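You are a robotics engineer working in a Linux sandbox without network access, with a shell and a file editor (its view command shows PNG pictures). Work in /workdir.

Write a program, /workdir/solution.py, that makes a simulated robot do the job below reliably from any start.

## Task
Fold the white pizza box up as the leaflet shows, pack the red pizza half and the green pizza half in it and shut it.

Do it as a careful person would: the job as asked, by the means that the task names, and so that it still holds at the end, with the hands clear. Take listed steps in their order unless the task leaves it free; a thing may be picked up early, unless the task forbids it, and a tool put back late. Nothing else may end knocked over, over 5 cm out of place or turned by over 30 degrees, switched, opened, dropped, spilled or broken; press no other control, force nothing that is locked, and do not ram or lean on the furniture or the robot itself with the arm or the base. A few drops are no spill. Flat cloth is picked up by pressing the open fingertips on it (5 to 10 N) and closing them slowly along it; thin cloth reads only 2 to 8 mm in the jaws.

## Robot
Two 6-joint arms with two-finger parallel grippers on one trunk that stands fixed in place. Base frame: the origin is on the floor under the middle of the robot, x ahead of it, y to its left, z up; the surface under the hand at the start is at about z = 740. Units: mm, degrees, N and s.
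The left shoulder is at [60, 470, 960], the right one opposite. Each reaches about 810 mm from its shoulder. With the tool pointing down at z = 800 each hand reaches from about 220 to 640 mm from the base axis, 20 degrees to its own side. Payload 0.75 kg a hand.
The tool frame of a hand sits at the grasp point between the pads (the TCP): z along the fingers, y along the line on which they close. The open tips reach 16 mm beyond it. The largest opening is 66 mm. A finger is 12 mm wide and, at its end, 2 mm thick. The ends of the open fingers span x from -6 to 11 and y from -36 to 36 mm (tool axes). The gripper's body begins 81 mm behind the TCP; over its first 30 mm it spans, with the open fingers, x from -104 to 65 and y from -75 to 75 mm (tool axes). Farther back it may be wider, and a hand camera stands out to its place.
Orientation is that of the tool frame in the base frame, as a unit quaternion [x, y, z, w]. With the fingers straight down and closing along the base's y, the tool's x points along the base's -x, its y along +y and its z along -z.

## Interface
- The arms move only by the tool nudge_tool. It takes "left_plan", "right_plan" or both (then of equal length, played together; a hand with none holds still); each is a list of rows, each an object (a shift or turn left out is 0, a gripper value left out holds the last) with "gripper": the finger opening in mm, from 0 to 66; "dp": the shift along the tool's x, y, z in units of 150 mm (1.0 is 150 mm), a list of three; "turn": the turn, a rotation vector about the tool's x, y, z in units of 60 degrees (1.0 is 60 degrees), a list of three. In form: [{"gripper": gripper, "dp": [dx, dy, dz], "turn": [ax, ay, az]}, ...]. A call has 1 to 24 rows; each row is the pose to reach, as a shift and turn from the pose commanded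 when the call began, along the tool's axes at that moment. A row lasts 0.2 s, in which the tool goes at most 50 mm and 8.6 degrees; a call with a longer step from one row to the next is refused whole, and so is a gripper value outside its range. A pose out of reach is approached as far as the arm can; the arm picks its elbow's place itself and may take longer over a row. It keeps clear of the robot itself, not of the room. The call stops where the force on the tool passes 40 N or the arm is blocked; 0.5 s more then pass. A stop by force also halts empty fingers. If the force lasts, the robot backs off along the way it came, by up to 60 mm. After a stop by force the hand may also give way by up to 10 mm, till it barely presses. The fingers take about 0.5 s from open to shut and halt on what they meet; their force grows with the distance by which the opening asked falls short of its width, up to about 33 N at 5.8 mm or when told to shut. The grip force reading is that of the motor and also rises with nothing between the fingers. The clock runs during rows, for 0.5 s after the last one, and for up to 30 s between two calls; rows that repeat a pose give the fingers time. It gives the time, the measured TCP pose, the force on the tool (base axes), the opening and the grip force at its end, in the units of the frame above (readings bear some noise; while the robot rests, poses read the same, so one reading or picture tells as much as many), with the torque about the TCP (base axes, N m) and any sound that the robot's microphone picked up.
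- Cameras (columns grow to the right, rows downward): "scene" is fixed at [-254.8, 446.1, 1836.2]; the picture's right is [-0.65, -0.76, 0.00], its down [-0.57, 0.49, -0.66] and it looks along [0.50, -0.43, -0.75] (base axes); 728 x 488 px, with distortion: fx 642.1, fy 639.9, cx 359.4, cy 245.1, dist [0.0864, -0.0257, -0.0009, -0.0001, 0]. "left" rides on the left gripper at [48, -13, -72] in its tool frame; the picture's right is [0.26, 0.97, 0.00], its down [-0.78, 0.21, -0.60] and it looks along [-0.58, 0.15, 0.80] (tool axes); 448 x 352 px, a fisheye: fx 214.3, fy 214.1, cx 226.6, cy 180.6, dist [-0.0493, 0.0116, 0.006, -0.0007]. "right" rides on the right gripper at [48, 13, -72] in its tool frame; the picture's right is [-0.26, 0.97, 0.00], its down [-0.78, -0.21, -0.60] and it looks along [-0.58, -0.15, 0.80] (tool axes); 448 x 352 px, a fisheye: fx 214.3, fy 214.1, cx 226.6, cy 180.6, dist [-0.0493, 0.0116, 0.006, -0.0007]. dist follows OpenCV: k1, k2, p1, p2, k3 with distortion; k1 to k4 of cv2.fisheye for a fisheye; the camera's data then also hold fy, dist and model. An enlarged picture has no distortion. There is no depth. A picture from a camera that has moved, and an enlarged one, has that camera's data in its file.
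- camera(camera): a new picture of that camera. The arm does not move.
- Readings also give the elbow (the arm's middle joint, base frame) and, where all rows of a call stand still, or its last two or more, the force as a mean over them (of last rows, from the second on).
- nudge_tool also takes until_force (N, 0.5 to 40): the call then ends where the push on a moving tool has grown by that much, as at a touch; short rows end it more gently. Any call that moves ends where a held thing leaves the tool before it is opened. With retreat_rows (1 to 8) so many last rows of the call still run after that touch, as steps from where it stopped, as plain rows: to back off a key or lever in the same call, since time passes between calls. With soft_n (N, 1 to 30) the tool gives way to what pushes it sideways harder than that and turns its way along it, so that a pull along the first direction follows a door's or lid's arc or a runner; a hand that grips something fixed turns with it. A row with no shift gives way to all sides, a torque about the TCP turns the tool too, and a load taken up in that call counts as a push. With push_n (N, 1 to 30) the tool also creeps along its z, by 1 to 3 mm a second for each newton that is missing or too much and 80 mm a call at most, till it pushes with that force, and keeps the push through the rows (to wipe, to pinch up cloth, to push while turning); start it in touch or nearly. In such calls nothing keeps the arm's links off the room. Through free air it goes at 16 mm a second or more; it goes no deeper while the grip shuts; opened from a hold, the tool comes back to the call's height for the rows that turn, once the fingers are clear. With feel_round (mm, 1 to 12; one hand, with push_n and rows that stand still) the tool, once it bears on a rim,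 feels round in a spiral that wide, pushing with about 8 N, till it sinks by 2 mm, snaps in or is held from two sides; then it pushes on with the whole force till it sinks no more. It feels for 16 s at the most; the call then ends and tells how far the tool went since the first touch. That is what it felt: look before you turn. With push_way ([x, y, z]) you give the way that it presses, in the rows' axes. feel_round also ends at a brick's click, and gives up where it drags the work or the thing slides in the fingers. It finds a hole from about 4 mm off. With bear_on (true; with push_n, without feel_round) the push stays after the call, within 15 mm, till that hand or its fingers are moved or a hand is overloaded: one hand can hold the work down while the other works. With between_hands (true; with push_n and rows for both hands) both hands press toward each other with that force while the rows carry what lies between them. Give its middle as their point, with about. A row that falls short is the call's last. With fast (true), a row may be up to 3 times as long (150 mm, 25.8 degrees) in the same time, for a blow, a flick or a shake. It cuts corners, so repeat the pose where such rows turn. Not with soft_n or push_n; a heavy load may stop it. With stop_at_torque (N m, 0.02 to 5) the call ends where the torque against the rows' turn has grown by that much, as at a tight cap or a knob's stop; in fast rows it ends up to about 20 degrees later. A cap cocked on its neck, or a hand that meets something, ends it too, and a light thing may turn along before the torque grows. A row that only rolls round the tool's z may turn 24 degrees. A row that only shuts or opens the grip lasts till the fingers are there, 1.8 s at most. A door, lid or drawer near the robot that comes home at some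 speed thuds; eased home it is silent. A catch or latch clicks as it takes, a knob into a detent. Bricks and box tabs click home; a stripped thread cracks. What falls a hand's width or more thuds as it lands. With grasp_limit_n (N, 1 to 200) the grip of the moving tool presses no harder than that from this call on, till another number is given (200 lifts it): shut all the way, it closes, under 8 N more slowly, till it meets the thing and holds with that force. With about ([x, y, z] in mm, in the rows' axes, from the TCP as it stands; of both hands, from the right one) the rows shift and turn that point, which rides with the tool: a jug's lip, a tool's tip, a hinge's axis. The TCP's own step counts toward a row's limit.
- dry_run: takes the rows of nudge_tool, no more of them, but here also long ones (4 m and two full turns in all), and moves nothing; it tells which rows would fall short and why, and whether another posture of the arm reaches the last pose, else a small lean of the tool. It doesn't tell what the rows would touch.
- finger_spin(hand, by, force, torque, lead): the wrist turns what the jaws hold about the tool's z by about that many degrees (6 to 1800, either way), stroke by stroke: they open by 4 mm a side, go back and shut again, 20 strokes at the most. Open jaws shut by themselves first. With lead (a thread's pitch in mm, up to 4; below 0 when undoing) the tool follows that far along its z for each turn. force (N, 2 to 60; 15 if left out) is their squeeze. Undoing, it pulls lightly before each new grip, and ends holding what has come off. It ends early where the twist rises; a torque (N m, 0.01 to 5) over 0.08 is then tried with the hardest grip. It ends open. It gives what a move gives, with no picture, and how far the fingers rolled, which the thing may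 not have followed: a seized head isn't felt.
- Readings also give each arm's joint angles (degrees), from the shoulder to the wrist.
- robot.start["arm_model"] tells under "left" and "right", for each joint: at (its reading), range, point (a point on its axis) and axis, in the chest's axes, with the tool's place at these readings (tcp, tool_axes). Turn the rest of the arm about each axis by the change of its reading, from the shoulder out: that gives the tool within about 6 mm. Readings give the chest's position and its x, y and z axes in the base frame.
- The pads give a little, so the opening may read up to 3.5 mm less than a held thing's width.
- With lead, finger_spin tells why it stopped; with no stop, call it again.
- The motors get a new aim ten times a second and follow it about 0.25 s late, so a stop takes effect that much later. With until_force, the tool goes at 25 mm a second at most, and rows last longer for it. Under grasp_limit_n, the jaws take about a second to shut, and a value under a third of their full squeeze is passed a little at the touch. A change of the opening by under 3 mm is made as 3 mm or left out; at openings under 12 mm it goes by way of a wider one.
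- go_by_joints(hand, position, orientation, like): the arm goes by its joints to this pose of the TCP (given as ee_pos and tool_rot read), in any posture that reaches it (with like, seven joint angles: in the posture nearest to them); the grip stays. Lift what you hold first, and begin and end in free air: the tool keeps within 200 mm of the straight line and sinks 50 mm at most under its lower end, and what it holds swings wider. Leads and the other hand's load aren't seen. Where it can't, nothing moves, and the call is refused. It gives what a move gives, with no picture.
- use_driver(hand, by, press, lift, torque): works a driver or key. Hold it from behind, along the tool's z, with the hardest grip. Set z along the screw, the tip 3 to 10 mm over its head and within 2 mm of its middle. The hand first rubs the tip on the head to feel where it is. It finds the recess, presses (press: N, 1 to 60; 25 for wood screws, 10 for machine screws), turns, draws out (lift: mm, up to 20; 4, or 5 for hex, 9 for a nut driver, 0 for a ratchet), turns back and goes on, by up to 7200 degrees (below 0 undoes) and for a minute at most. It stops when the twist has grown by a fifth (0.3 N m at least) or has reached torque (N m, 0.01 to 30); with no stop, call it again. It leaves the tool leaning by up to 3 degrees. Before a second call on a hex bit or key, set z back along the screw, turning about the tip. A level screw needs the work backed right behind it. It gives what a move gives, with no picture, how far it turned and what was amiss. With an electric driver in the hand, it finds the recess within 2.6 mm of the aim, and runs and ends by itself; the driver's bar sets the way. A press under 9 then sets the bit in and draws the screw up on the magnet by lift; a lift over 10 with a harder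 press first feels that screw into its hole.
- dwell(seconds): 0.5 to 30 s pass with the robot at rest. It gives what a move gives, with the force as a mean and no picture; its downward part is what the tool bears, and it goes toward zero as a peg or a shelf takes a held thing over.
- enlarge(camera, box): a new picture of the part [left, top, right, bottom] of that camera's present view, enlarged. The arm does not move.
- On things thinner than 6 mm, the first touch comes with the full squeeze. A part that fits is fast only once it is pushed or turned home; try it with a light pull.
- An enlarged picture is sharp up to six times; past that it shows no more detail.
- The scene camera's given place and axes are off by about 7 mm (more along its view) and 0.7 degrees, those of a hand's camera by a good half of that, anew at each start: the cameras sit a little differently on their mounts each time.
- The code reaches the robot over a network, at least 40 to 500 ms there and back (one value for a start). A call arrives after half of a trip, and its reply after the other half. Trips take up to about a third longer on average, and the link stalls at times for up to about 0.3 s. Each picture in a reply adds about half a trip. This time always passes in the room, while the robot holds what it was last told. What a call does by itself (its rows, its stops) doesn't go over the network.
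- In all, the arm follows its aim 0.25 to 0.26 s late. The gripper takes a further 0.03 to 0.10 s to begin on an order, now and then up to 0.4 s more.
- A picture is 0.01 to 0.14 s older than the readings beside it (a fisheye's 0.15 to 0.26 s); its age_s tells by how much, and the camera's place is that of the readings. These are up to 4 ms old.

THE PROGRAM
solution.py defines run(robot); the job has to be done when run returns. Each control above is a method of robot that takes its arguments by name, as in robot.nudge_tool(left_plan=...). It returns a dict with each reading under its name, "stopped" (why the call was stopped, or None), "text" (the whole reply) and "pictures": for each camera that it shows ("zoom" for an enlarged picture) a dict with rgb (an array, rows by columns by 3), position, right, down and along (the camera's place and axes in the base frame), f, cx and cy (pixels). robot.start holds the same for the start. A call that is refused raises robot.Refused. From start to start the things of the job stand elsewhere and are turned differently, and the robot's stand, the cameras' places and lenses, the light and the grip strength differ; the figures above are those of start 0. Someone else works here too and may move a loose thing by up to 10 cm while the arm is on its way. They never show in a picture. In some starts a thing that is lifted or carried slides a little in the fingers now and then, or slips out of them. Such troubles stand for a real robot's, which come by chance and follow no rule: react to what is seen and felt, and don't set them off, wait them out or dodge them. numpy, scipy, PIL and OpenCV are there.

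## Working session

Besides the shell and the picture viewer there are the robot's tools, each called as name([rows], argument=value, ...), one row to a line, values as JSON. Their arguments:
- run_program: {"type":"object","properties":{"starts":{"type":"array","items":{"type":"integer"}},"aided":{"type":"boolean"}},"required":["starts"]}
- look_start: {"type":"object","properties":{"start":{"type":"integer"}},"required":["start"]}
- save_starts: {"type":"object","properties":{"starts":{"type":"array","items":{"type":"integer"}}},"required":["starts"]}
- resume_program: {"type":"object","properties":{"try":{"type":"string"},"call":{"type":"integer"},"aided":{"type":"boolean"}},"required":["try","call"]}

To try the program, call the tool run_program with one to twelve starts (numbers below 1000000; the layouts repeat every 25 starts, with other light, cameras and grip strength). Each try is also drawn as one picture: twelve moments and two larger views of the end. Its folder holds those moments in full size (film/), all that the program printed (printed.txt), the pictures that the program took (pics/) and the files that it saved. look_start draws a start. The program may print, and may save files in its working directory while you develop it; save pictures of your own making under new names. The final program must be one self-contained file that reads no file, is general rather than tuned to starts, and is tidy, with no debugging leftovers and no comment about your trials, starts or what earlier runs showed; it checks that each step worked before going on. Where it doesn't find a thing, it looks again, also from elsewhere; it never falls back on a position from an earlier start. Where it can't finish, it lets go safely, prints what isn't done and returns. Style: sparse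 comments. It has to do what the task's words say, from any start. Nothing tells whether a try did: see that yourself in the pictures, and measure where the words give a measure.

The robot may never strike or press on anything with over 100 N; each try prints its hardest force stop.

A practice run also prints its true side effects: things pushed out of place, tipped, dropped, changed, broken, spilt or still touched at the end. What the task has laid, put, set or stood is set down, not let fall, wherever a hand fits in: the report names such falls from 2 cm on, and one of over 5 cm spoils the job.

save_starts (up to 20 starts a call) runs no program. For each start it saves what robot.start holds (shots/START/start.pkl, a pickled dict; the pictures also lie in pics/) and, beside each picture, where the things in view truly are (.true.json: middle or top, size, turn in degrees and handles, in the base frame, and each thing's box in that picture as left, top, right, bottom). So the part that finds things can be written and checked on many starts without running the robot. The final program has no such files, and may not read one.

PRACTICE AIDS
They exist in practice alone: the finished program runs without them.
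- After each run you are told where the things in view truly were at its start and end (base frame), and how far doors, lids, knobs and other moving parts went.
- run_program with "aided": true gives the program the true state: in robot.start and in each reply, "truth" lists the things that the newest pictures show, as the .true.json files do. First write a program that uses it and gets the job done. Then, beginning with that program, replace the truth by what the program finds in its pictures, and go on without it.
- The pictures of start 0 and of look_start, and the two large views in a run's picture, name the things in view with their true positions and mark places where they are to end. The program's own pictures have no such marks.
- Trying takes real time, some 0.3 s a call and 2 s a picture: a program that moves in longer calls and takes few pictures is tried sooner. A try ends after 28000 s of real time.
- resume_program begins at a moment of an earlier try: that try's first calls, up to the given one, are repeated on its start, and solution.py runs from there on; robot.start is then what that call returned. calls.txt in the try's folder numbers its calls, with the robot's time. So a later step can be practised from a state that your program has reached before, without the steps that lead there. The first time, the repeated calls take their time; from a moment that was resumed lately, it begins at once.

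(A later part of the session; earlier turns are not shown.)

run_program(starts=[219,213,210,203], aided=true)

```text
start 219: the program ran to its end; ended at 1087 s after 573 calls; force stops 0; side effects: none; picture: runs/067_start219/film.png
truly, at the start (base frame, mm): white pizza box middle [299.0, 118.0, 741.0], turned -170.0 degrees; red pizza half middle [545.0, 37.0, 756.0], turned 78.0 degrees; white pizza box inside top [299.0, 117.0, 743.0], turned -170.0 degrees; green pizza half middle [526.0, -51.0, 756.0], turned -102.0 degrees; white pizza box lid flap middle [344.0, -138.0, 741.0], turned to 0.0 degrees (shut 90.0, open 0.0); white pizza box lid middle [330.0, -57.0, 741.0], turned to -0.0 degrees (shut 90.0, open 0.0); white pizza box left front ear middle [380.0, 228.0, 741.0], turned to -0.0 degrees (shut 90.0, open 0.0); white pizza box right lid wing middle [243.0, -75.0, 741.0], turned to 0.0 degrees (shut 90.0, open 0.0); white pizza box left lid wing middle [418.0, -44.0, 741.0], turned to 0.0 degrees (shut 90.0, open 0.0); white pizza box inner wall middle [274.0, 259.0, 741.0], turned to -0.0 degrees (shut 90.0, open 0.0); white pizza box wall top middle [278.0, 234.0, 741.0], turned to -0.0 degrees (shut 90.0, open 0.0); white pizza box front wall middle [283.0, 209.0, 741.0], turned to -0.0 degrees (shut 90.0, open 0.0); white pizza box left side middle [396.0, 136.0, 741.0], turned to -0.0 degrees (shut 90.0, open 0.0); white pizza box back wall middle [315.0, 28.0, 741.0], turned to -0.0 degrees (shut 90.0, open 0.0); white pizza box right back ear middle [217.0, 11.0, 741.0], turned to 0.0 degrees (shut 90.0, open 0.0); white pizza box left back ear middle [412.0, 46.0, 741.0], turned to 0.0 degrees (shut 90.0,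 open 0.0)
truly, at the end (base frame, mm): white pizza box middle [372.0, 102.0, 742.0], turned -179.0 degrees; red pizza half middle [545.0, 37.0, 756.0], turned 78.0 degrees; white pizza box inside top [372.0, 101.0, 743.0], turned -179.0 degrees; green pizza half middle [526.0, -51.0, 756.0], turned -102.0 degrees; white pizza box wall top middle [370.0, 168.0, 787.0], turned to 86.1 degrees (shut 90.0, open 0.0); white pizza box right side middle [295.0, 101.0, 764.0], turned to 89.2 degrees (shut 90.0, open 0.0); white pizza box right front ear middle [322.0, 167.0, 764.0], turned to 89.6 degrees (shut 90.0, open 0.0); white pizza box inner wall middle [370.0, 164.0, 765.0], turned to 92.9 degrees (shut 90.0, open 0.0); white pizza box front wall middle [370.0, 172.0, 764.0], turned to 89.3 degrees (shut 90.0, open 0.0); white pizza box right back ear middle [322.0, 37.0, 764.0], turned to 93.7 degrees (shut 90.0, open 0.0); white pizza box right lid wing middle [298.0, -81.0, 757.0], turned to 69.6 degrees (shut 90.0, open 0.0); white pizza box lid flap middle [378.0, -158.0, 742.0], turned to 0.1 degrees (shut 90.0, open 0.0); white pizza box left side middle [448.0, 104.0, 764.0], turned to 89.2 degrees (shut 90.0, open 0.0); white pizza box left back ear middle [424.0, 37.0, 764.0], turned to 87.4 degrees (shut 90.0, open 0.0); white pizza box lid middle [376.0, -76.0, 742.0], turned to 0.2 degrees (shut 90.0, open 0.0); white pizza box left lid wing middle [446.0, -77.0, 758.0], turned to 96.5 degrees (shut 90.0, open 0.0)
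truly, parts that move: white pizza box lid flap turns from 90 (shut) to 0 (open) degrees: 0 at the start, 0 to 0.1 on the way, 0.1 at the end; white pizza box lid turns from 90 (shut) to 0 (open) degrees: -0 at the start, -0.2 to 0.2 on the way, 0.2 at the end; white pizza box left front ear turns from 90 (shut) to 0 (open) degrees: -0 at the start, -71.9 to 153 on the way, 89.6 at the end; white pizza box right lid wing turns from 90 (shut) to 0 (open) degrees: 0 at the start, 0 to 117.9 on the way, 69.6 at the end; white pizza box left lid wing turns from 90 (shut) to 0 (open) degrees: 0 at the start, 0 to 164 on the way, 96.5 at the end; white pizza box inner wall turns from 90 (shut) to 0 (open) degrees: -0 at the start, -0.1 to 107.7 on the way, 92.9 at the end; white pizza box wall top turns from 90 (shut) to 0 (open) degrees: -0 at the start, -0 to 90.2 on the way, 86.1 at the end; white pizza box front wall turns from 90 (shut) to 0 (open) degrees: -0 at the start, -0 to 90.7 on the way, 89.3 at the end
first [-9.  7.  1.] gauge [ 3. -2. -1.] box 300 115 9 near 370 board 464 (458)
5 place  [ 4. 10.  0.] ; 8 sideL =78 ; 10 place  ; 13 sideR =93 fearR=-33 bearR=-35 ; 16 bearR =96 ; 19 fearR =93 ; 21 place  ; 24 sideL =94 fearL=-39 bearL=-40 ; 27 bearL sideL=87 =89 ; 30 fearL =90 ; 32 place  ; 35 front =2 c0 ;    stop 339 fold_front:1466 row 4 (left hand): the held thing left the tool; the co
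38 front =91 top=91 inner=91 c0  !top:75>91 inner:104>91; 40 top =90 c2 ; 42 place  ; 45 wingL =96 ; 47 place  ;    stop 458 turn_up:1202<fold_panel:1212<fold_wing:1488 row 7 (right hand): the held thing left the tool; the c
50 wingR =70 ; wingR: the box has moved
53 wingR =70 [-3.  6. -0.] ; wingR: the box has moved
56 wingR =70 [-3.  6. -0.] ; 58 place  ; wingR: the box has moved
61 wingR =70 [-4.  5. -0.] ; wingR: the box has moved
64 wingR =70 [-2.  4. -0.] ; wingR: the box has moved
67 wingR =71 [-3.  6. -0.] ; 69 place  ; 70 wingR  ; Giving up: the step "wingR" keeps failing.
Not done: folding the box, packing the red half, packing the green half, shutting the box.

start 213: the program ran to its end; ended at 940 s after 569 calls; force stops 0; side effects: none; picture: runs/067_start213/film.png
truly, at the start (base frame, mm): white pizza box middle [321.0, -16.0, 741.0], turned 158.0 degrees; red pizza half middle [575.0, 176.0, 756.0], turned 86.0 degrees; white pizza box inside top [320.0, -18.0, 743.0], turned 158.0 degrees; green pizza half middle [567.0, 86.0, 756.0], turned -94.0 degrees; white pizza box inner wall middle [374.0, 117.0, 741.0], turned to 0.0 degrees (shut 90.0, open 0.0); white pizza box wall top middle [364.0, 93.0, 741.0], turned to -0.0 degrees (shut 90.0, open 0.0); white pizza box left back ear middle [379.0, -138.0, 741.0], turned to 0.0 degrees (shut 90.0, open 0.0); white pizza box back wall middle [287.0, -102.0, 741.0], turned to -0.0 degrees (shut 90.0, open 0.0); white pizza box front wall middle [355.0, 69.0, 741.0], turned to -0.0 degrees (shut 90.0, open 0.0); white pizza box left lid wing middle [336.0, -217.0, 741.0], turned to 0.0 degrees (shut 90.0, open 0.0); white pizza box lid middle [255.0, -182.0, 741.0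], turned to -0.0 degrees (shut 90.0, open 0.0); toy serving board middle [571.0, 131.0, 744.0], turned -94.0 degrees; white pizza box left side middle [413.0, -53.0, 741.0], turned to -0.0 degrees (shut 90.0, open 0.0); white pizza box right front ear middle [264.0, 108.0, 741.0], turned to -0.0 degrees (shut 90.0, open 0.0); white pizza box left front ear middle [448.0, 35.0, 741.0], turned to -0.0 degrees (shut 90.0, open 0.0); white pizza box right back ear middle [195.0, -64.0, 741.0], turned to 0.0 degrees (shut 90.0, open 0.0)
truly, at the end (base frame, mm): white pizza box middle [331.0, 11.0, 741.0], turned 180.0 degrees; white pizza box inside top [331.0, 10.0, 743.0], turned 180.0 degrees; white pizza box wall top middle [332.0, 77.0, 787.0], turned to 88.6 degrees (shut 90.0, open 0.0); white pizza box right front ear middle [284.0, 78.0, 764.0], turned to 89.6 degrees (shut 90.0, open 0.0); white pizza box front wall middle [332.0, 81.0, 764.0], turned to 89.3 degrees (shut 90.0, open 0.0); white pizza box inner wall middle [332.0, 74.0, 764.0], turned to 90.5 degrees (shut 90.0, open 0.0); white pizza box lid middle [331.0, 4.0, 783.0], turned to 95.5 degrees (shut 90.0, open 0.0); white pizza box lid flap middle [332.0, 69.0, 762.0], turned to 84.1 degrees (shut 90.0, open 0.0); white pizza box right lid wing middle [259.0, 7.0, 766.0], turned to 89.1 degrees (shut 90.0, open 0.0); white pizza box right side middle [255.0, 12.0, 764.0], turned to 89.7 degrees (shut 90.0, open 0.0); white pizza box back wall middle [331.0, -59.0, 764.0], turned to 87.5 degrees (shut 90.0, open 0.0); white pizza box left side middle [408.0, 11.0, 764.0], turned to 89.7 degrees (shut 90.0, open 0.0); toy serving board middle [571.0, 130.0, 744.0], turned -95.0 degrees; parasol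 canopy middle [398.0, -435.0, 760.0], turned -90.0 degrees; parasol pole middle [543.0, -460.0, 806.0], turned -90.0 degrees
truly, parts that move: white pizza box inner wall turns from 90 (shut) to 0 (open) degrees: 0 at the start, 0 to 106.7 on the way, 90.5 at the end; white pizza box wall top turns from 90 (shut) to 0 (open) degrees: -0 at the start, -0 to 91.9 on the way, 88.6 at the end; white pizza box left back ear turns from 90 (shut) to 0 (open) degrees: 0 at the start, -74.6 to 149.8 on the way, 89.6 at the end; white pizza box back wall turns from 90 (shut) to 0 (open) degrees: -0 at the start, -0.6 to 90.7 on the way, 87.5 at the end; white pizza box front wall turns from 90 (shut) to 0 (open) degrees: -0 at the start, -0 to 90.5 on the way, 89.3 at the end; white pizza box left lid wing turns from 90 (shut) to 0 (open) degrees: 0 at the start, 0 to 167.7 on the way, 97 at the end; white pizza box lid turns from 90 (shut) to 0 (open) degrees: -0 at the start, -0.1 to 95.5 on the way, 95.5 at the end; white pizza box left side turns from 90 (shut) to 0 (open) degrees: -0 at the start, -0 to 159.5 on the way, 89.7 at the end
first [ 6. -0. -1.] gauge [-2. -3.  0.] box 318 -19 -21 near 368 board 504 (503)
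5 place  ; 8 sideL =94 fearL=-41 bearL=-41 ; 10 place  ; 13 sideR =94 fearR=-36 bearR=-38 ; 16 bearR sideR=86 =95 ; 19 fearR =92 ; 21 place  ; 24 bearL =89 ; 27 fearL =90 ; 30 front =91 top=90 inner=91 fearR=73 c0  !top:77>90 inner:102>91 fearR:90>73; 32 top =90 fearR=90 c2 ; 34 place  ; 37 wingL =98 [ 6. -4. -2.] ; 40 wingR =90 ; 43 flap =55 ; 46 back =42 ; 48 place  ; 51 red  [ 6. -2. -1.] ; 53 aside  [36. -2. -0.] ; 56 green  [35. -3. -0.] [ -36.   -4. -180.] ; 59 lid back=88 =97 flap=84 wingL=90 ; The box is folded, packed and shut.

start 210: the program ran to its end; ended at 1073 s after 635 calls; force stops 0; side effects: none; picture: runs/067_start210/film.png
truly, at the start (base frame, mm): white pizza box middle [440.0, -41.0, 741.0], turned -168.0 degrees; red pizza half middle [654.0, -171.0, 756.0], turned -86.0 degrees; white pizza box inside top [441.0, -43.0, 743.0], turned -168.0 degrees; green pizza half middle [648.0, -81.0, 756.0], turned 94.0 degrees; white pizza box right lid wing middle [392.0, -237.0, 741.0], turned to 0.0 degrees (shut 90.0, open 0.0); white pizza box right back ear middle [363.0, -151.0, 741.0], turned to 0.0 degrees (shut 90.0, open 0.0); white pizza box lid middle [478.0, -216.0, 741.0], turned to -0.0 degrees (shut 90.0, open 0.0); white pizza box back wall middle [460.0, -131.0, 741.0], turned to -0.0 degrees (shut 90.0, open 0.0); white pizza box right side middle [343.0, -62.0, 741.0], turned to -0.0 degrees (shut 90.0, open 0.0); white pizza box lid flap middle [495.0, -296.0, 741.0], turned to 0.0 degrees (shut 90.0, open 0.0); white pizza box left lid wing middle [565.0, -200.0, 741.0], turned to 0.0 degrees (shut 90.0, open 0.0); white pizza box inner wall middle [410.0, 99.0, 741.0], turned to 0.0 degrees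 (shut 90.0, open 0.0); white pizza box left back ear middle [556.0, -110.0, 741.0], turned to 0.0 degrees (shut 90.0, open 0.0); white pizza box right front ear middle [324.0, 30.0, 741.0], turned to -0.0 degrees (shut 90.0, open 0.0); white pizza box wall top middle [416.0, 74.0, 741.0], turned to -0.0 degrees (shut 90.0, open 0.0); white pizza box front wall middle [421.0, 48.0, 741.0], turned to -0.0 degrees (shut 90.0, open 0.0)
truly, at the end (base frame, mm): white pizza box middle [332.0, 9.0, 741.0], turned 179.0 degrees; white pizza box inside top [332.0, 7.0, 743.0], turned 179.0 degrees; white pizza box wall top middle [333.0, 75.0, 787.0], turned to 89.3 degrees (shut 90.0, open 0.0); white pizza box right front ear middle [285.0, 76.0, 764.0], turned to 89.6 degrees (shut 90.0, open 0.0); white pizza box front wall middle [334.0, 78.0, 764.0], turned to 89.3 degrees (shut 90.0, open 0.0); white pizza box inner wall middle [333.0, 71.0, 764.0], turned to 89.8 degrees (shut 90.0, open 0.0); white pizza box lid middle [332.0, 2.0, 783.0], turned to 95.6 degrees (shut 90.0, open 0.0); white pizza box lid flap middle [333.0, 66.0, 762.0], turned to 84.0 degrees (shut 90.0, open 0.0); white pizza box right lid wing middle [259.0, 5.0, 766.0], turned to 87.9 degrees (shut 90.0, open 0.0); white pizza box right side middle [255.0, 10.0, 764.0], turned to 89.7 degrees (shut 90.0, open 0.0); white pizza box back wall middle [331.0, -61.0, 764.0], turned to 87.4 degrees (shut 90.0, open 0.0); white pizza box left side middle [408.0, 7.0, 764.0], turned to 91.0 degrees (shut 90.0, open 0.0); toy serving board middle [650.0, -124.0, 744.0], turned 93.0 degrees
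truly, parts that move: white pizza box right lid wing turns from 90 (shut) to 0 (open) degrees: 0 at the start, 0 to 151.4 on the way, 87.9 at the end; white pizza box right back ear turns from 90 (shut) to 0 (open) degrees: 0 at the start, -64.2 to 156.4 on the way, 89.5 at the end; white pizza box lid turns from 90 (shut) to 0 (open) degrees: -0 at the start, -0.1 to 95.6 on the way, 95.6 at the end; white pizza box back wall turns from 90 (shut) to 0 (open) degrees: -0 at the start, -0.6 to 90.6 on the way, 87.4 at the end; white pizza box right side turns from 90 (shut) to 0 (open) degrees: -0 at the start, -0 to 156.2 on the way, 89.7 at the end; white pizza box lid flap turns from 90 (shut) to 0 (open) degrees: 0 at the start, 0 to 98.6 on the way, 84 at the end; white pizza box left lid wing turns from 90 (shut) to 0 (open) degrees: 0 at the start, 0 to 154.5 on the way, 89.3 at the end; white pizza box inner wall turns from 90 (shut) to 0 (open) degrees: 0 at the start, 0 to 109.2 on the way, 89.8 at the end
first [-3. -3.  0.] gauge [1. 3. 1.] box 440 -39 13 near 367 board 584 (588)
5 place  ; 8 sideL =94 fearL=-41 bearL=-41 ; 10 place  ; 13 sideR =93 fearR=-34 bearR=-36 ; 16 bearR =94 ; 19 fearR =93 ; 22 bearL sideL=82 =87 ; 25 fearL =90 ; 28 front =1 c0 ;    stop 301 fold_front:1460 row 3 (left hand): the held thing left the tool; the co
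31 front =53 top=51 inner=56 c0 ; 34 front =90 top=91 inner=91 c0  !top:78>91 inner:101>91; 36 top =90 c2 ; 38 place  ; 41 wingL =90 ; wingR: left hand out of reach, approached as far as the arm can: row 9 (row 9: joint 2 at its end (1 is at the shoulder); short by 10.0 mm and 1.0 degrees)
43 wingR =-2 [-2.  5. -1.] ; 46 wingR =89 ; 49 flap =54 ; 52 back =39 lid=9 ; 54 place  ; 57 red  [ 2. -4.  0.] ; 59 aside  [34. -4. -1.] ; 62 green  [34. -5. -1.] [-35.  -2. 175.] ; 65 lid back=87 =97 flap=84 ; The box is folded, packed and shut.

start 203: the program ran to its end; ended at 1063 s after 659 calls; force stops 0; side effects: none; picture: runs/067_start203/film.png
truly, at the start (base frame, mm): white pizza box middle [410.0, -54.0, 741.0], turned -148.0 degrees; red pizza half middle [601.0, 150.0, 756.0], turned 96.0 degrees; white pizza box inside top [411.0, -56.0, 743.0], turned -148.0 degrees; green pizza half middle [610.0, 60.0, 756.0], turned -84.0 degrees; white pizza box right side middle [326.0, -106.0, 741.0], turned to -0.0 degrees (shut 90.0, open 0.0); white pizza box right back ear middle [374.0, -184.0, 741.0], turned to 0.0 degrees (shut 90.0, open 0.0); white pizza box right front ear middle [277.0, -26.0, 741.0], turned to -0.0 degrees (shut 90.0, open 0.0); white pizza box inner wall middle [335.0, 68.0, 741.0], turned to 0.0 degrees (shut 90.0, open 0.0); white pizza box back wall middle [459.0, -132.0, 741.0], turned to -0.0 degrees (shut 90.0, open 0.0); white pizza box wall top middle [349.0, 46.0, 741.0], turned to -0.0 degrees (shut 90.0, open 0.0); white pizza box front wall middle [362.0, 24.0, 741.0], turned to -0.0 degrees (shut 90.0, open 0.0); white pizza box left front ear middle [445.0, 78.0, 741.0], turned to -0.0 degrees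 (shut 90.0, open 0.0); white pizza box right lid wing middle [430.0, -255.0, 741.0], turned to 0.0 degrees (shut 90.0, open 0.0); white pizza box left side middle [495.0, -2.0, 741.0], turned to -0.0 degrees (shut 90.0, open 0.0); white pizza box lid middle [504.0, -206.0, 741.0], turned to -0.0 degrees (shut 90.0, open 0.0); white pizza box left back ear middle [542.0, -80.0, 741.0], turned to 0.0 degrees (shut 90.0, open 0.0)
truly, at the end (base frame, mm): white pizza box middle [332.0, 12.0, 741.0], turned 177.0 degrees; white pizza box inside top [332.0, 10.0, 743.0], turned 177.0 degrees; white pizza box wall top middle [336.0, 78.0, 787.0], turned to 90.0 degrees (shut 90.0, open 0.0); white pizza box right front ear middle [288.0, 80.0, 764.0], turned to 89.6 degrees (shut 90.0, open 0.0); white pizza box lid middle [332.0, 5.0, 783.0], turned to 95.5 degrees (shut 90.0, open 0.0); white pizza box front wall middle [336.0, 81.0, 764.0], turned to 89.4 degrees (shut 90.0, open 0.0); white pizza box inner wall middle [335.0, 74.0, 764.0], turned to 89.1 degrees (shut 90.0, open 0.0); white pizza box lid flap middle [335.0, 69.0, 762.0], turned to 84.0 degrees (shut 90.0, open 0.0); white pizza box right lid wing middle [260.0, 10.0, 766.0], turned to 90.0 degrees (shut 90.0, open 0.0); white pizza box right side middle [256.0, 16.0, 764.0], turned to 89.7 degrees (shut 90.0, open 0.0); white pizza box back wall middle [329.0, -58.0, 764.0], turned to 87.4 degrees (shut 90.0, open 0.0); white pizza box left side middle [408.0, 8.0, 764.0], turned to 91.2 degrees (shut 90.0, open 0.0); parasol canopy middle [398.0, -435.0, 760.0], turned -90.0 degrees; toy serving board middle [605.0, 101.0, 744.0], turned -83.0 degrees; parasol pole middle [543.0, -460.0, 806.0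], turned -90.0 degrees; peg strip middle [543.0, -460.0, 748.0], turned 90.0 degrees
truly, parts that move: white pizza box right side turns from 90 (shut) to 0 (open) degrees: -0 at the start, -0 to 154.8 on the way, 89.7 at the end; white pizza box right back ear turns from 90 (shut) to 0 (open) degrees: 0 at the start, -59.3 to 157.6 on the way, 89.6 at the end; white pizza box right front ear turns from 90 (shut) to 0 (open) degrees: -0 at the start, -59.4 to 157.7 on the way, 89.6 at the end; white pizza box inner wall turns from 90 (shut) to 0 (open) degrees: 0 at the start, -0.9 to 108.9 on the way, 89.1 at the end; white pizza box back wall turns from 90 (shut) to 0 (open) degrees: -0 at the start, -0.5 to 90.6 on the way, 87.4 at the end; white pizza box wall top turns from 90 (shut) to 0 (open) degrees: -0 at the start, -0 to 98.5 on the way, 90 at the end; white pizza box front wall turns from 90 (shut) to 0 (open) degrees: -0 at the start, -0 to 90.7 on the way, 89.4 at the end; white pizza box left front ear turns from 90 (shut) to 0 (open) degrees: -0 at the start, -73.7 to 153.8 on the way, 89.6 at the end
first [ 4. -2.  0.] gauge [ 0. -1. -1.] box 410 -55 31 near 367 board 536 (542)
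5 place  ; 7 place  ; 10 sideL =93 fearL=-40 bearL=-41 ; 13 sideR =92 fearR=-32 bearR=-32 ; 15 place  ; 18 bearR =94 ; 21 fearR =92 ; 24 bearL sideL=85 =90 ; 27 fearL =91 ; 30 front =1 c0 ;    stop 319 fold_front:1460 row 3 (left hand): the held thing left the tool; the co
33 front =88 top=47 inner=47 c0  !top:79>47 inner:100>47; 36 front =90 top=90 inner=90 c2  !top:82>90; 38 top =90 c2 ; 40 place  ; 43 wingL =93 ; 46 wingR =91 ; 49 flap =55 ; 52 back =41 lid=6  ![-5.1  0.4  0.3]; 54 place  ; 57 red  [ 5. -3. -1.] ; 59 aside  [35. -3. -0.] ;    stop 595 pack:1354 row 11 (left hand): the held thing left the tool; the c
green: stopped in row 11 (left hand): the held thing left the tool; the commanded pose is now the measured one
61 green  [35. -3. -0.] [ 215.   37. -114.] ; 64 green  [35. -2. -0.] [-35.  -0. 176.] ; 67 lid back=86 =98 flap=84 bearR=124  !bearR:90>124; The box is folded, packed and shut.
```

```bash
cd /workdir; cat tmp/log.py; python3 tmp/log.py 067_start219 wingR 440-482 | cut -c1-230
```

```text
"""log.py RUN [step ...]: the moves of a run, tips in the box frame"""
import sys,pickle,glob,re,numpy as np
np.set_printoptions(precision=1,suppress=True,linewidth=250)
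L=pickle.load(open(glob.glob(f'/workdir/runs/{sys.argv[1]}*/log.pkl')[0],'rb'))
args=sys.argv[2:]; rng=[a for a in args if re.match(r'\d+-\d+',a)]; steps=[a for a in args if a not in rng and a[0]!='-']
lo,hi=map(int,rng[0].split('-')) if rng else (0,1e9)
prev={}
for e in L:
    if e['name']!='nudge_tool' or (steps and e['now'] not in steps) or not lo<=e['n']<=hi: continue
    s=f"{e['n']} {e['where'].split('<')[0]:14}"
    for h,a in e.get('arms',{}).items():
        if '-'+('r' if h=='left' else 'l') in args: continue
        R,p=e['box'][:3,:3],e['box'][:3,3]
        f=lambda v:' '.join('%.0f'%x for x in v)
        s+=f" | {h[0]} tip {f((a['tip']-p)@R)} err {f((a['tip']-a['goal'])@R)} P {f(a['push']@R)} F {f(a['force']@R)} w{a['width']:.0f}"
        if '-q' in args: s+=f" q5 {a['q'][4]:.0f} lag {a['aimq']-a['q']-a['sag']}"
    if 'truth' in e and 'box' in e:
        T,A=e['truth']; d=(T[:3,3]-e['box'][:3,3])@e['box'][:3,:3]; ch={k:v for k,v in A.items() if abs(v-prev.get(k,v))>1.5}; prev.update({k:v for k,v in A.items() if k in ch or k not in prev})
        s+=' || %.0f %.0f '%tuple(d[:2])+' '.join(f'{k}={v:.0f}' for k,v in ch.items())
    extra=[l for l in e['text'].split('\n') if not re.match(r'(clock|left_|right_|chest|left joints|right joints)',l)]
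    print(s,*[x[:400 if '-t' in args else 60] for x in extra])
441 scoop:1157     | r tip -80 -179 16 err 0 -1 -0 P 0 0 0 F -4 -5 3 w66 || 2 -0 
442 scoop:1158     | r tip -70 -182 5 err 5 -4 0 P 16 -0 -7 F -12 -2 -0 w66 | l tip 38 -174 4 err 1 0 -1 P -8 0 -20 F 7 4 27 w0 || 2 -0 
443 scoop:1166     | r tip -67 -181 19 err 5 -4 -0 P 16 -0 2 F -12 -3 -7 w66 | l tip 39 -174 5 err 2 -0 -1 P -8 0 -20 F 8 1 23 w0 || 3 -0 wingR=23
444 scoop:1166     | r tip -63 -181 26 err 6 -3 2 P 16 -0 2 F -13 -5 -4 w66 | l tip 39 -174 5 err 2 -0 -1 P -8 0 -20 F 10 -1 20 w0 || 3 -0 wingR=35
445 scoop:1173     | r tip -86 -176 29 err -0 1 1 P 0 0 0 F 5 7 -6 w66 | l tip 39 -176 5 err 2 -1 -0 P 0 0 -20 F 4 -5 17 w0 || 3 -0 wingR=13
446 turn_up:1187   | r tip -79 -186 16 err 2 1 3 P 0 0 0 F 1 1 3 w66 || 3 -0 
447 turn_up:1187   | r tip -81 -187 13 err 1 1 1 P 0 0 0 F 1 1 3 w66 || 3 -0 
448 turn_up:1189   | r tip -67 -192 6 err 8 -4 1 P 14 0 -3 F -10 -3 -4 w66 | l tip 40 -175 5 err 3 -0 -0 P -7 -0 -20 F -4 12 26 w0 || 3 -1 
449 turn_up:1190   | r tip -59 -191 24 err -8 -3 -6 P 4 0 1 F -8 -2 -6 w66 | l tip 40 -175 5 err 3 -1 -0 P -2 -0 -20 F 7 -6 16 w0 || 3 -1 wingR=45
450 turn_up:1192   | r tip -56 -187 30 err -4 1 -0 P 4 0 1 F -7 -2 -3 w13 | l tip 41 -175 5 err 4 -1 -1 P -2 -0 -20 F 7 -6 17 w0 || 5 -0 wingR=95
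451 turn_up:1194   | r tip -54 -186 15 err -11 2 -1 P 2 -0 -4 F -11 -9 10 w13 | l tip 42 -175 5 err 4 -1 -1 P -1 0 -20 F -1 -0 17 w0 || 5 -0 wingR=110
452 turn_up:1199   | r tip -53 -185 13 err -10 2 -3 P 2 -0 -5 F -11 -5 10 w13 | l tip 42 -175 5 err 4 -0 -1 P -1 0 -20 F 11 -11 16 w0 || 5 -0 wingR=114
453 turn_up:1199   | r tip -53 -185 13 err -10 2 -3 P 3 -0 -7 F -12 -6 13 w13 | l tip 41 -175 5 err 4 -0 -1 P -2 0 -20 F 10 -7 15 w0 || 5 -0 
454 turn_up:1199   | r tip -52 -185 13 err -10 2 -3 P 4 -0 -9 F -11 -6 15 w14 | l tip 42 -175 5 err 4 -0 -1 P -2 0 -20 F 7 -5 17 w0 || 5 -0 wingR=116
455 turn_up:1199   | r tip -52 -185 13 err -9 2 -3 P 5 -0 -11 F -11 -6 15 w14 | l tip 42 -175 5 err 4 -1 -1 P -2 0 -20 F -3 7 18 w0 || 5 -0 
456 turn_up:1199   | r tip -52 -185 13 err -9 2 -3 P 6 -0 -13 F -12 -5 18 w14 | l tip 42 -175 5 err 4 -0 -1 P -3 0 -20 F -2 5 17 w0 || 5 -0 
458 turn_up:1202   stopped in row 7 (right hand): the held thing left the tool;
459 turn_up:1202   | r tip -44 -191 62 err -1 -4 -3 P 0 0 0 F -0 -1 -4 w12 | l tip 42 -174 5 err 5 -0 -0 P 0 0 -20 F -5 5 23 w0 || 6 1 wingR=70
460 release:1139   | l tip 36 -172 11 err -1 3 -6 P 0 0 0 F 12 -13 -6 w0 || 4 3 
461 hover:996      | l tip 35 -172 68 err -2 2 -7 P 0 0 0 F 0 0 -4 w0 | r tip -44 -189 119 err -1 -2 -4 P 0 0 0 F 1 -1 -5 w12 || 4 3 
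462 hover:997      | l tip -63 79 217 err 2 -1 2 P 0 0 0 F 5 -5 0 w0 | r tip -66 -169 212 err -1 1 -3 P 0 0 0 F 0 1 -5 w12 || 4 3 
463 withdraw:1008  | l tip -64 80 217 err 1 -0 2 P 0 0 0 F 4 -4 -1 w66 | r tip -65 -169 212 err -1 1 -3 P 0 0 0 F 4 8 -1 w66 || 4 3 
466 withdraw:1013  | l tip -64 79 216 err 1 -1 1 P 0 0 0 F 7 -4 1 w66 | r tip -65 -170 213 err -0 0 -2 P 0 0 0 F 4 7 -0 w66 || 4 3 
469 hover:997      | l tip 37 -176 77 err -0 -1 2 P 0 0 0 F -12 14 0 w0 | r tip -81 -179 73 err -0 -1 -2 P 0 0 0 F -0 -1 2 w66 || 2 1 
472 pin:1130       | l tip 37 -175 17 err -0 -1 1 P 0 0 0 F -1 1 3 w0 || 2 1 
473 pin:1130       | l tip 37 -175 15 err -1 -1 -1 P 0 0 0 F -4 3 4 w0 || 2 1 
474 pin:1132       | l tip 39 -174 5 err 2 -0 -0 P 0 0 -20 F -8 8 26 w0 || 2 1 
475 pin:1133       | r tip -81 -179 19 err 1 -1 -0 P 0 0 0 F 1 2 3 w66 || 2 1 
476 pin:1133       | r tip -84 -178 18 err -2 -0 -1 P 0 0 0 F -4 -6 3 w66 || 2 1 
477 pin:1133       | r tip -83 -178 18 err -1 -0 -2 P 0 0 0 F -2 -1 -5 w66 || 2 1 
478 pin:1133       | r tip -81 -178 19 err 0 -0 -1 P 0 0 0 F -1 -0 -6 w66 || 2 1 
480 hover:996      | l tip 37 -174 69 err -1 1 -6 P 0 0 0 F 1 -0 -4 w0 | r tip -82 -177 88 err -1 0 -1 P 0 0 0 F 0 -2 -6 w66 || -1 7 
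481 hover:997      | l tip -64 79 216 err 1 -1 1 P 0 0 0 F 5 -6 1 w0 | r tip -67 -169 214 err -2 1 -1 P 0 0 0 F -1 -1 -4 w66 || -1 7 
482 withdraw:1008  | l tip -65 81 216 err -1 1 1 P 0 0 0 F -1 1 1 w66 | r tip -66 -169 216 err -1 1 1 P 0 0 0 F -1 -0 -4 w66 || -1 7 
```

```bash
cd /workdir && for r in 067_start213 067_start210 066_start206; do python3 tmp/log.py $r wingR wingL -r | grep -E "turn_up:1(19|20)" | sed -E 's/turn_up:1//; s/ P .* w/ w/' > tmp/l.txt; python3 tmp/log.py $r wingR wingL -l | grep -E "turn_up:1(19|20)" | sed -E 's/turn_up:1//; s/ +\|/ |/' | cut -c1-110; echo; done
```

```text
340 190 | l tip -39 -176 4 err -1 -2 -1 P 2 0 -20 F -2 1 26 w0 || 4 -4 wingL=60
341 192 | l tip -39 -176 5 err -2 -2 -1 P 2 0 -20 F -0 -9 17 w0 || 4 -4 wingL=109
342 194 | l tip -39 -176 5 err -1 -2 -1 P 1 -0 -20 F 2 -2 19 w0 || 4 -4 wingL=148
343 199 | l tip -39 -176 5 err -2 -2 -1 P 1 -0 -20 F -4 3 18 w0 || 4 -4 wingL=162
345 202 | l tip -39 -176 5 err -2 -2 -1 P 0 0 -20 F 3 -2 19 w0 || 4 -4 wingL=99
373 190 | l tip 40 -174 5 err 3 0 -0 P -2 -0 -20 F -1 2 16 w0 || 1 -0 wingR=56
374 192 | l tip 40 -174 5 err 3 0 -0 P -2 -0 -20 F 1 1 21 w0 || -0 -0 wingR=113
375 194 | l tip 40 -174 5 err 3 0 -1 P -1 0 -20 F -7 8 21 w0 || -0 -0 wingR=152
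377 202 | l tip 40 -174 5 err 3 0 -0 P 0 0 -20 F 8 -8 17 w0 || -0 -0 wingR=90

400 190 | l tip -38 -175 5 err -0 -1 -1 P 2 -0 -20 F -1 6 25 w0 || 5 -5 wingL=61
401 192 | l tip -38 -175 5 err -0 -1 -1 P 2 -0 -20 F -6 8 25 w0 || 5 -5 wingL=111
402 194 | l tip -38 -175 5 err -0 -1 -1 P 1 0 -20 F 2 -3 21 w0 || 5 -5 wingL=153
404 202 | l tip -38 -175 5 err -0 -1 -1 P 0 0 -20 F 3 -3 21 w0 || 5 -5 wingL=91
444 190 | l tip 39 -174 5 err 2 -0 -1 P -2 -0 -20 F 3 -1 18 w0 || -0 -1 wingR=61
445 192 | l tip 39 -174 5 err 2 0 -1 P -2 -0 -20 F -5 7 20 w0 || -0 -1 wingR=113
446 194 | l tip 40 -174 5 err 2 -0 -1 P -1 0 -20 F 8 -8 20 w0 || -0 -1 wingR=151
448 202 | l tip 39 -174 5 err 2 -0 -1 P 0 0 -20 F 1 -1 20 w0 || -0 -1 wingR=89

323 190 | l tip -38 -174 4 err -1 0 -1 P 1 -0 -20 F -4 4 21 w0 || 2 -1 wingL=158
325 193 | l tip -38 -174 4 err -1 -0 -1 P 0 0 -20 F -2 4 22 w0 || 2 -1 wingL=94
356 193 | l tip 39 -174 5 err 2 1 -1 P 0 0 -20 F -8 9 24 w0 || -1 -0 wingR=91
```

```bash
cd /workdir && for r in 067_start213 067_start210 067_start203; do python3 tmp/log.py $r wingR wingL sideL sideR | grep -E "turn_up:1(189|19)" | sed -E 's/turn_up:1//; s/ +\|/ |/; s/ P [^F]*F/ F/g' | awk -F'|' '{print $1 "|" $2 "|" $5}' | cut -c1-110; echo; done
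```

```text
69 189 | l tip 88 6 5 err 1 1 0 F 14 -2 1 w66 | 0 2 
70 190 | l tip 63 7 38 err 5 1 -0 F 15 -7 -4 w66 | 0 2 sideL=66
71 192 | l tip 62 7 40 err 4 1 2 F 11 -5 -4 w25 | 0 2 sideL=97
72 194 | l tip 41 6 28 err 8 1 9 F 5 -1 10 w24 | 0 2 sideL=138 fearL=-5 bearL=-5
73 199 | l tip 40 7 26 err 6 1 7 F 2 2 11 w24 | 0 2 sideL=142 fearL=-16 bearL=-16
74 199 | l tip 39 6 24 err 6 1 5 F 2 3 13 w24 | 0 2 sideL=145 fearL=-24 bearL=-24
75 199 | l tip 38 6 23 err 5 1 5 F -2 6 14 w24 | 0 2 sideL=147 fearL=-28 bearL=-28
76 199 | l tip 37 6 21 err 3 1 3 F 0 6 14 w24 | 0 2 sideL=150 fearL=-42 bearL=-42
77 199 | l tip 34 7 17 err 1 1 -2 F 10 -4 13 w25 | 0 2 sideL=159 fearL=-73 bearL=-73
124 189 | l tip -79 8 6 err 8 2 1 F -10 4 -0 w66 | 2 1 
125 190 | l tip -60 9 31 err -1 3 -7 F -4 1 -10 w66 | 2 1 sideR=63
126 192 | l tip -60 8 33 err -1 2 -4 F -4 3 -7 w25 | 2 1 sideR=94
127 194 | l tip -39 2 22 err -6 -3 4 F -12 13 15 w25 | 2 1 sideR=141 fearR=-11 bearR=-11
128 199 | l tip -38 2 21 err -5 -3 2 F -7 6 14 w25 | 2 1 sideR=144 fearR=-23 bearR=-23
129 199 | l tip -37 2 20 err -4 -3 1 F -6 4 14 w25 | 2 0 sideR=147 fearR=-28 bearR=-28
130 199 | l tip -37 2 19 err -4 -3 1 F -6 4 16 w24 | 3 0 sideR=148 fearR=-34 bearR=-34
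131 199 | l tip -36 3 17 err -3 -3 -2 F -5 -1 14 w24 | 3 0 sideR=155 fearR=-58 bearR=-58
339 189 | r tip 75 -187 5 err -0 1 0 F 15 2 2 w66 | 1 -1 
340 190 | r tip 57 -191 30 err 5 -3 -0 F 13 4 -4 w66 | 4 -4 wingL=60
341 192 | r tip 55 -190 32 err 3 -2 2 F 6 -0 -3 w12 | 4 -4 wingL=109
342 194 | r tip 45 -187 17 err 2 0 1 F 3 1 8 w13 | 4 -4 wingL=148
343 199 | r tip 42 -187 12 err -1 0 -4 F 5 1 6 w13 | 4 -4 wingL=162
372 189 | r tip -72 -189 6 err 4 -2 1 F -11 -2 -2 w66 | 1 -0 
373 190 | r tip -57 -189 26 err -6 -2 -4 F -7 -3 -6 w66 | 1 -0 wingR=56
374 192 | r tip -54 -187 30 err -2 0 0 F -6 -3 -5 w13 | -0 -0 wingR=113
375 194 | r tip -43 -188 16 err -0 -0 -0 F -5 -5 8 w13 | -0 -0 wingR=152

69 189 | l tip 87 5 5 err -0 -0 0 F 16 -4 2 w66 | 0 1 
70 190 | l tip 61 6 37 err 3 1 -1 F 13 -9 -5 w66 | -1 2 sideL=67
71 192 | l tip 60 6 39 err 1 1 1 F 6 -3 -3 w25 | -1 2 sideL=97
72 194 | l tip 42 5 26 err 8 -1 8 F 5 -2 9 w25 | -1 2 sideL=137 fearL=-4 bearL=-4
73 199 | l tip 40 5 25 err 7 -1 7 F 6 -3 10 w25 | -1 2 sideL=139 fearL=-10 bearL=-10
74 199 | l tip 39 5 23 err 6 -0 5 F 1 3 11 w25 | -1 2 sideL=143 fearL=-19 bearL=-19
75 199 | l tip 38 5 22 err 5 -1 3 F 2 1 14 w25 | -1 2 sideL=146 fearL=-27 bearL=-27
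76 199 | l tip 37 5 21 err 4 -1 2 F 6 -1 16 w25 | -1 2 sideL=148 fearL=-34 bearL=-34
77 199 | l tip 35 5 16 err 1 -1 -2 F 9 -4 13 w25 | -1 2 sideL=159 fearL=-72 bearL=-72
121 189 | l tip -88 9 2 err -1 4 -3 F -14 4 -7 w66 | 2 -0 
122 190 | l tip -67 8 34 err -8 2 -4 F -8 3 -4 w66 | 3 -0 sideR=55
123 192 | l tip -63 6 39 err -4 0 1 F -5 0 -5 w25 | 3 -1 sideR=88
124 194 | l tip -36 5 24 err -2 -1 6 F -10 14 17 w25 | 3 -1 sideR=142 fearR=-14 bearR=-14
125 199 | l tip -34 5 22 err -1 -1 4 F -7 8 16 w25 | 3 -1 sideR=148 fearR=-30 bearR=-30
126 199 | l tip -33 5 21 err -0 -1 2 F -4 3 13 w24 | 3 -1 sideR=151 fearR=-45 bearR=-45
127 199 | l tip -32 5 18 err 1 -1 -0 F -5 2 11 w24 | 3 -1 sideR=155 fearR=-60 bearR=-60
399 189 | r tip 76 -189 4 err 1 -2 -2 F 15 3 0 w66 | 3 -3 
400 190 | r tip 58 -192 31 err 6 -4 -1 F 12 4 -6 w66 | 5 -5 wingL=61
401 192 | r tip 56 -191 33 err 4 -4 1 F 12 4 -2 w12 | 5 -5 wingL=111
402 194 | r tip 43 -189 17 err 0 -1 -0 F 3 0 6 w12 | 5 -5 wingL=153
443 189 | r tip -72 -189 6 err 3 -2 -0 F -10 -1 0 w66 | -0 -1 
444 190 | r tip -56 -189 29 err -4 -2 -3 F -6 -3 -5 w66 | -0 -1 wingR=61
445 192 | r tip -53 -187 32 err -2 1 0 F -3 0 -5 w13 | -0 -1 wingR=113
446 194 | r tip -41 -187 18 err 2 1 0 F -4 -2 7 w12 | -0 -1 wingR=151

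88 189 | l tip 88 7 4 err 0 1 -1 F 14 -2 -1 w66 | 2 2 
89 190 | l tip 62 8 38 err 4 2 0 F 13 -8 -5 w66 | 2 2 sideL=66
90 192 | l tip 61 7 40 err 2 1 3 F -0 4 -3 w25 | 2 2 sideL=98
91 194 | l tip 42 6 27 err 8 0 8 F 4 -0 11 w24 | 2 2 sideL=137 fearL=-4 bearL=-4
92 199 | l tip 40 6 25 err 7 0 6 F 3 2 11 w24 | 2 2 sideL=140 fearL=-12 bearL=-12
93 199 | l tip 39 6 24 err 6 0 5 F 6 -1 11 w25 | 2 2 sideL=143 fearL=-18 bearL=-18
94 199 | l tip 38 6 22 err 5 0 4 F 5 0 14 w24 | 2 2 sideL=146 fearL=-27 bearL=-27
95 199 | l tip 37 6 21 err 4 0 3 F 5 -1 15 w25 | 2 2 sideL=149 fearL=-36 bearL=-36
96 199 | l tip 34 6 16 err 1 0 -2 F 9 -5 12 w25 | 2 2 sideL=159 fearL=-71 bearL=-71
124 189 | l tip -83 8 4 err 4 3 -0 F -9 -2 -4 w66 | 4 0 
125 190 | l tip -60 8 35 err -1 3 -3 F -4 -0 -6 w66 | 4 0 sideR=64
126 192 | l tip -59 7 37 err -1 2 -1 F -3 1 -5 w25 | 4 0 sideR=95
127 194 | l tip -35 7 25 err -1 1 6 F -9 11 18 w25 | 4 0 sideR=142 fearR=-14 bearR=-14
128 199 | l tip -33 6 23 err 0 1 4 F -5 5 14 w25 | 4 0 sideR=148 fearR=-33 bearR=-33
129 199 | l tip -31 6 20 err 2 1 1 F -0 1 12 w24 | 4 0 sideR=153 fearR=-52 bearR=-52
413 189 | r tip 74 -188 5 err -1 -1 -1 F 15 2 4 w66 | 5 -2 
414 190 | r tip 54 -190 30 err 3 -3 -2 F 12 6 -5 w66 | 5 -3 wingL=65
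415 192 | r tip 54 -190 31 err 3 -2 -1 F 7 2 -4 w13 | 5 -3 wingL=113
416 194 | r tip 41 -189 15 err -1 -1 -2 F 2 0 7 w12 | 5 -3 wingL=158
442 189 | r tip -73 -190 7 err 2 -2 1 F -14 -6 -1 w66 | 4 -0 
443 190 | r tip -58 -189 29 err -6 -2 -3 F -8 -3 -3 w66 | 4 -0 wingR=57
444 192 | r tip -55 -187 32 err -3 -0 0 F -5 -1 -6 w12 | 4 -0 wingR=110
445 194 | r tip -41 -188 17 err 2 -1 -1 F -5 -3 7 w12 | 4 -0 wingR=154
```

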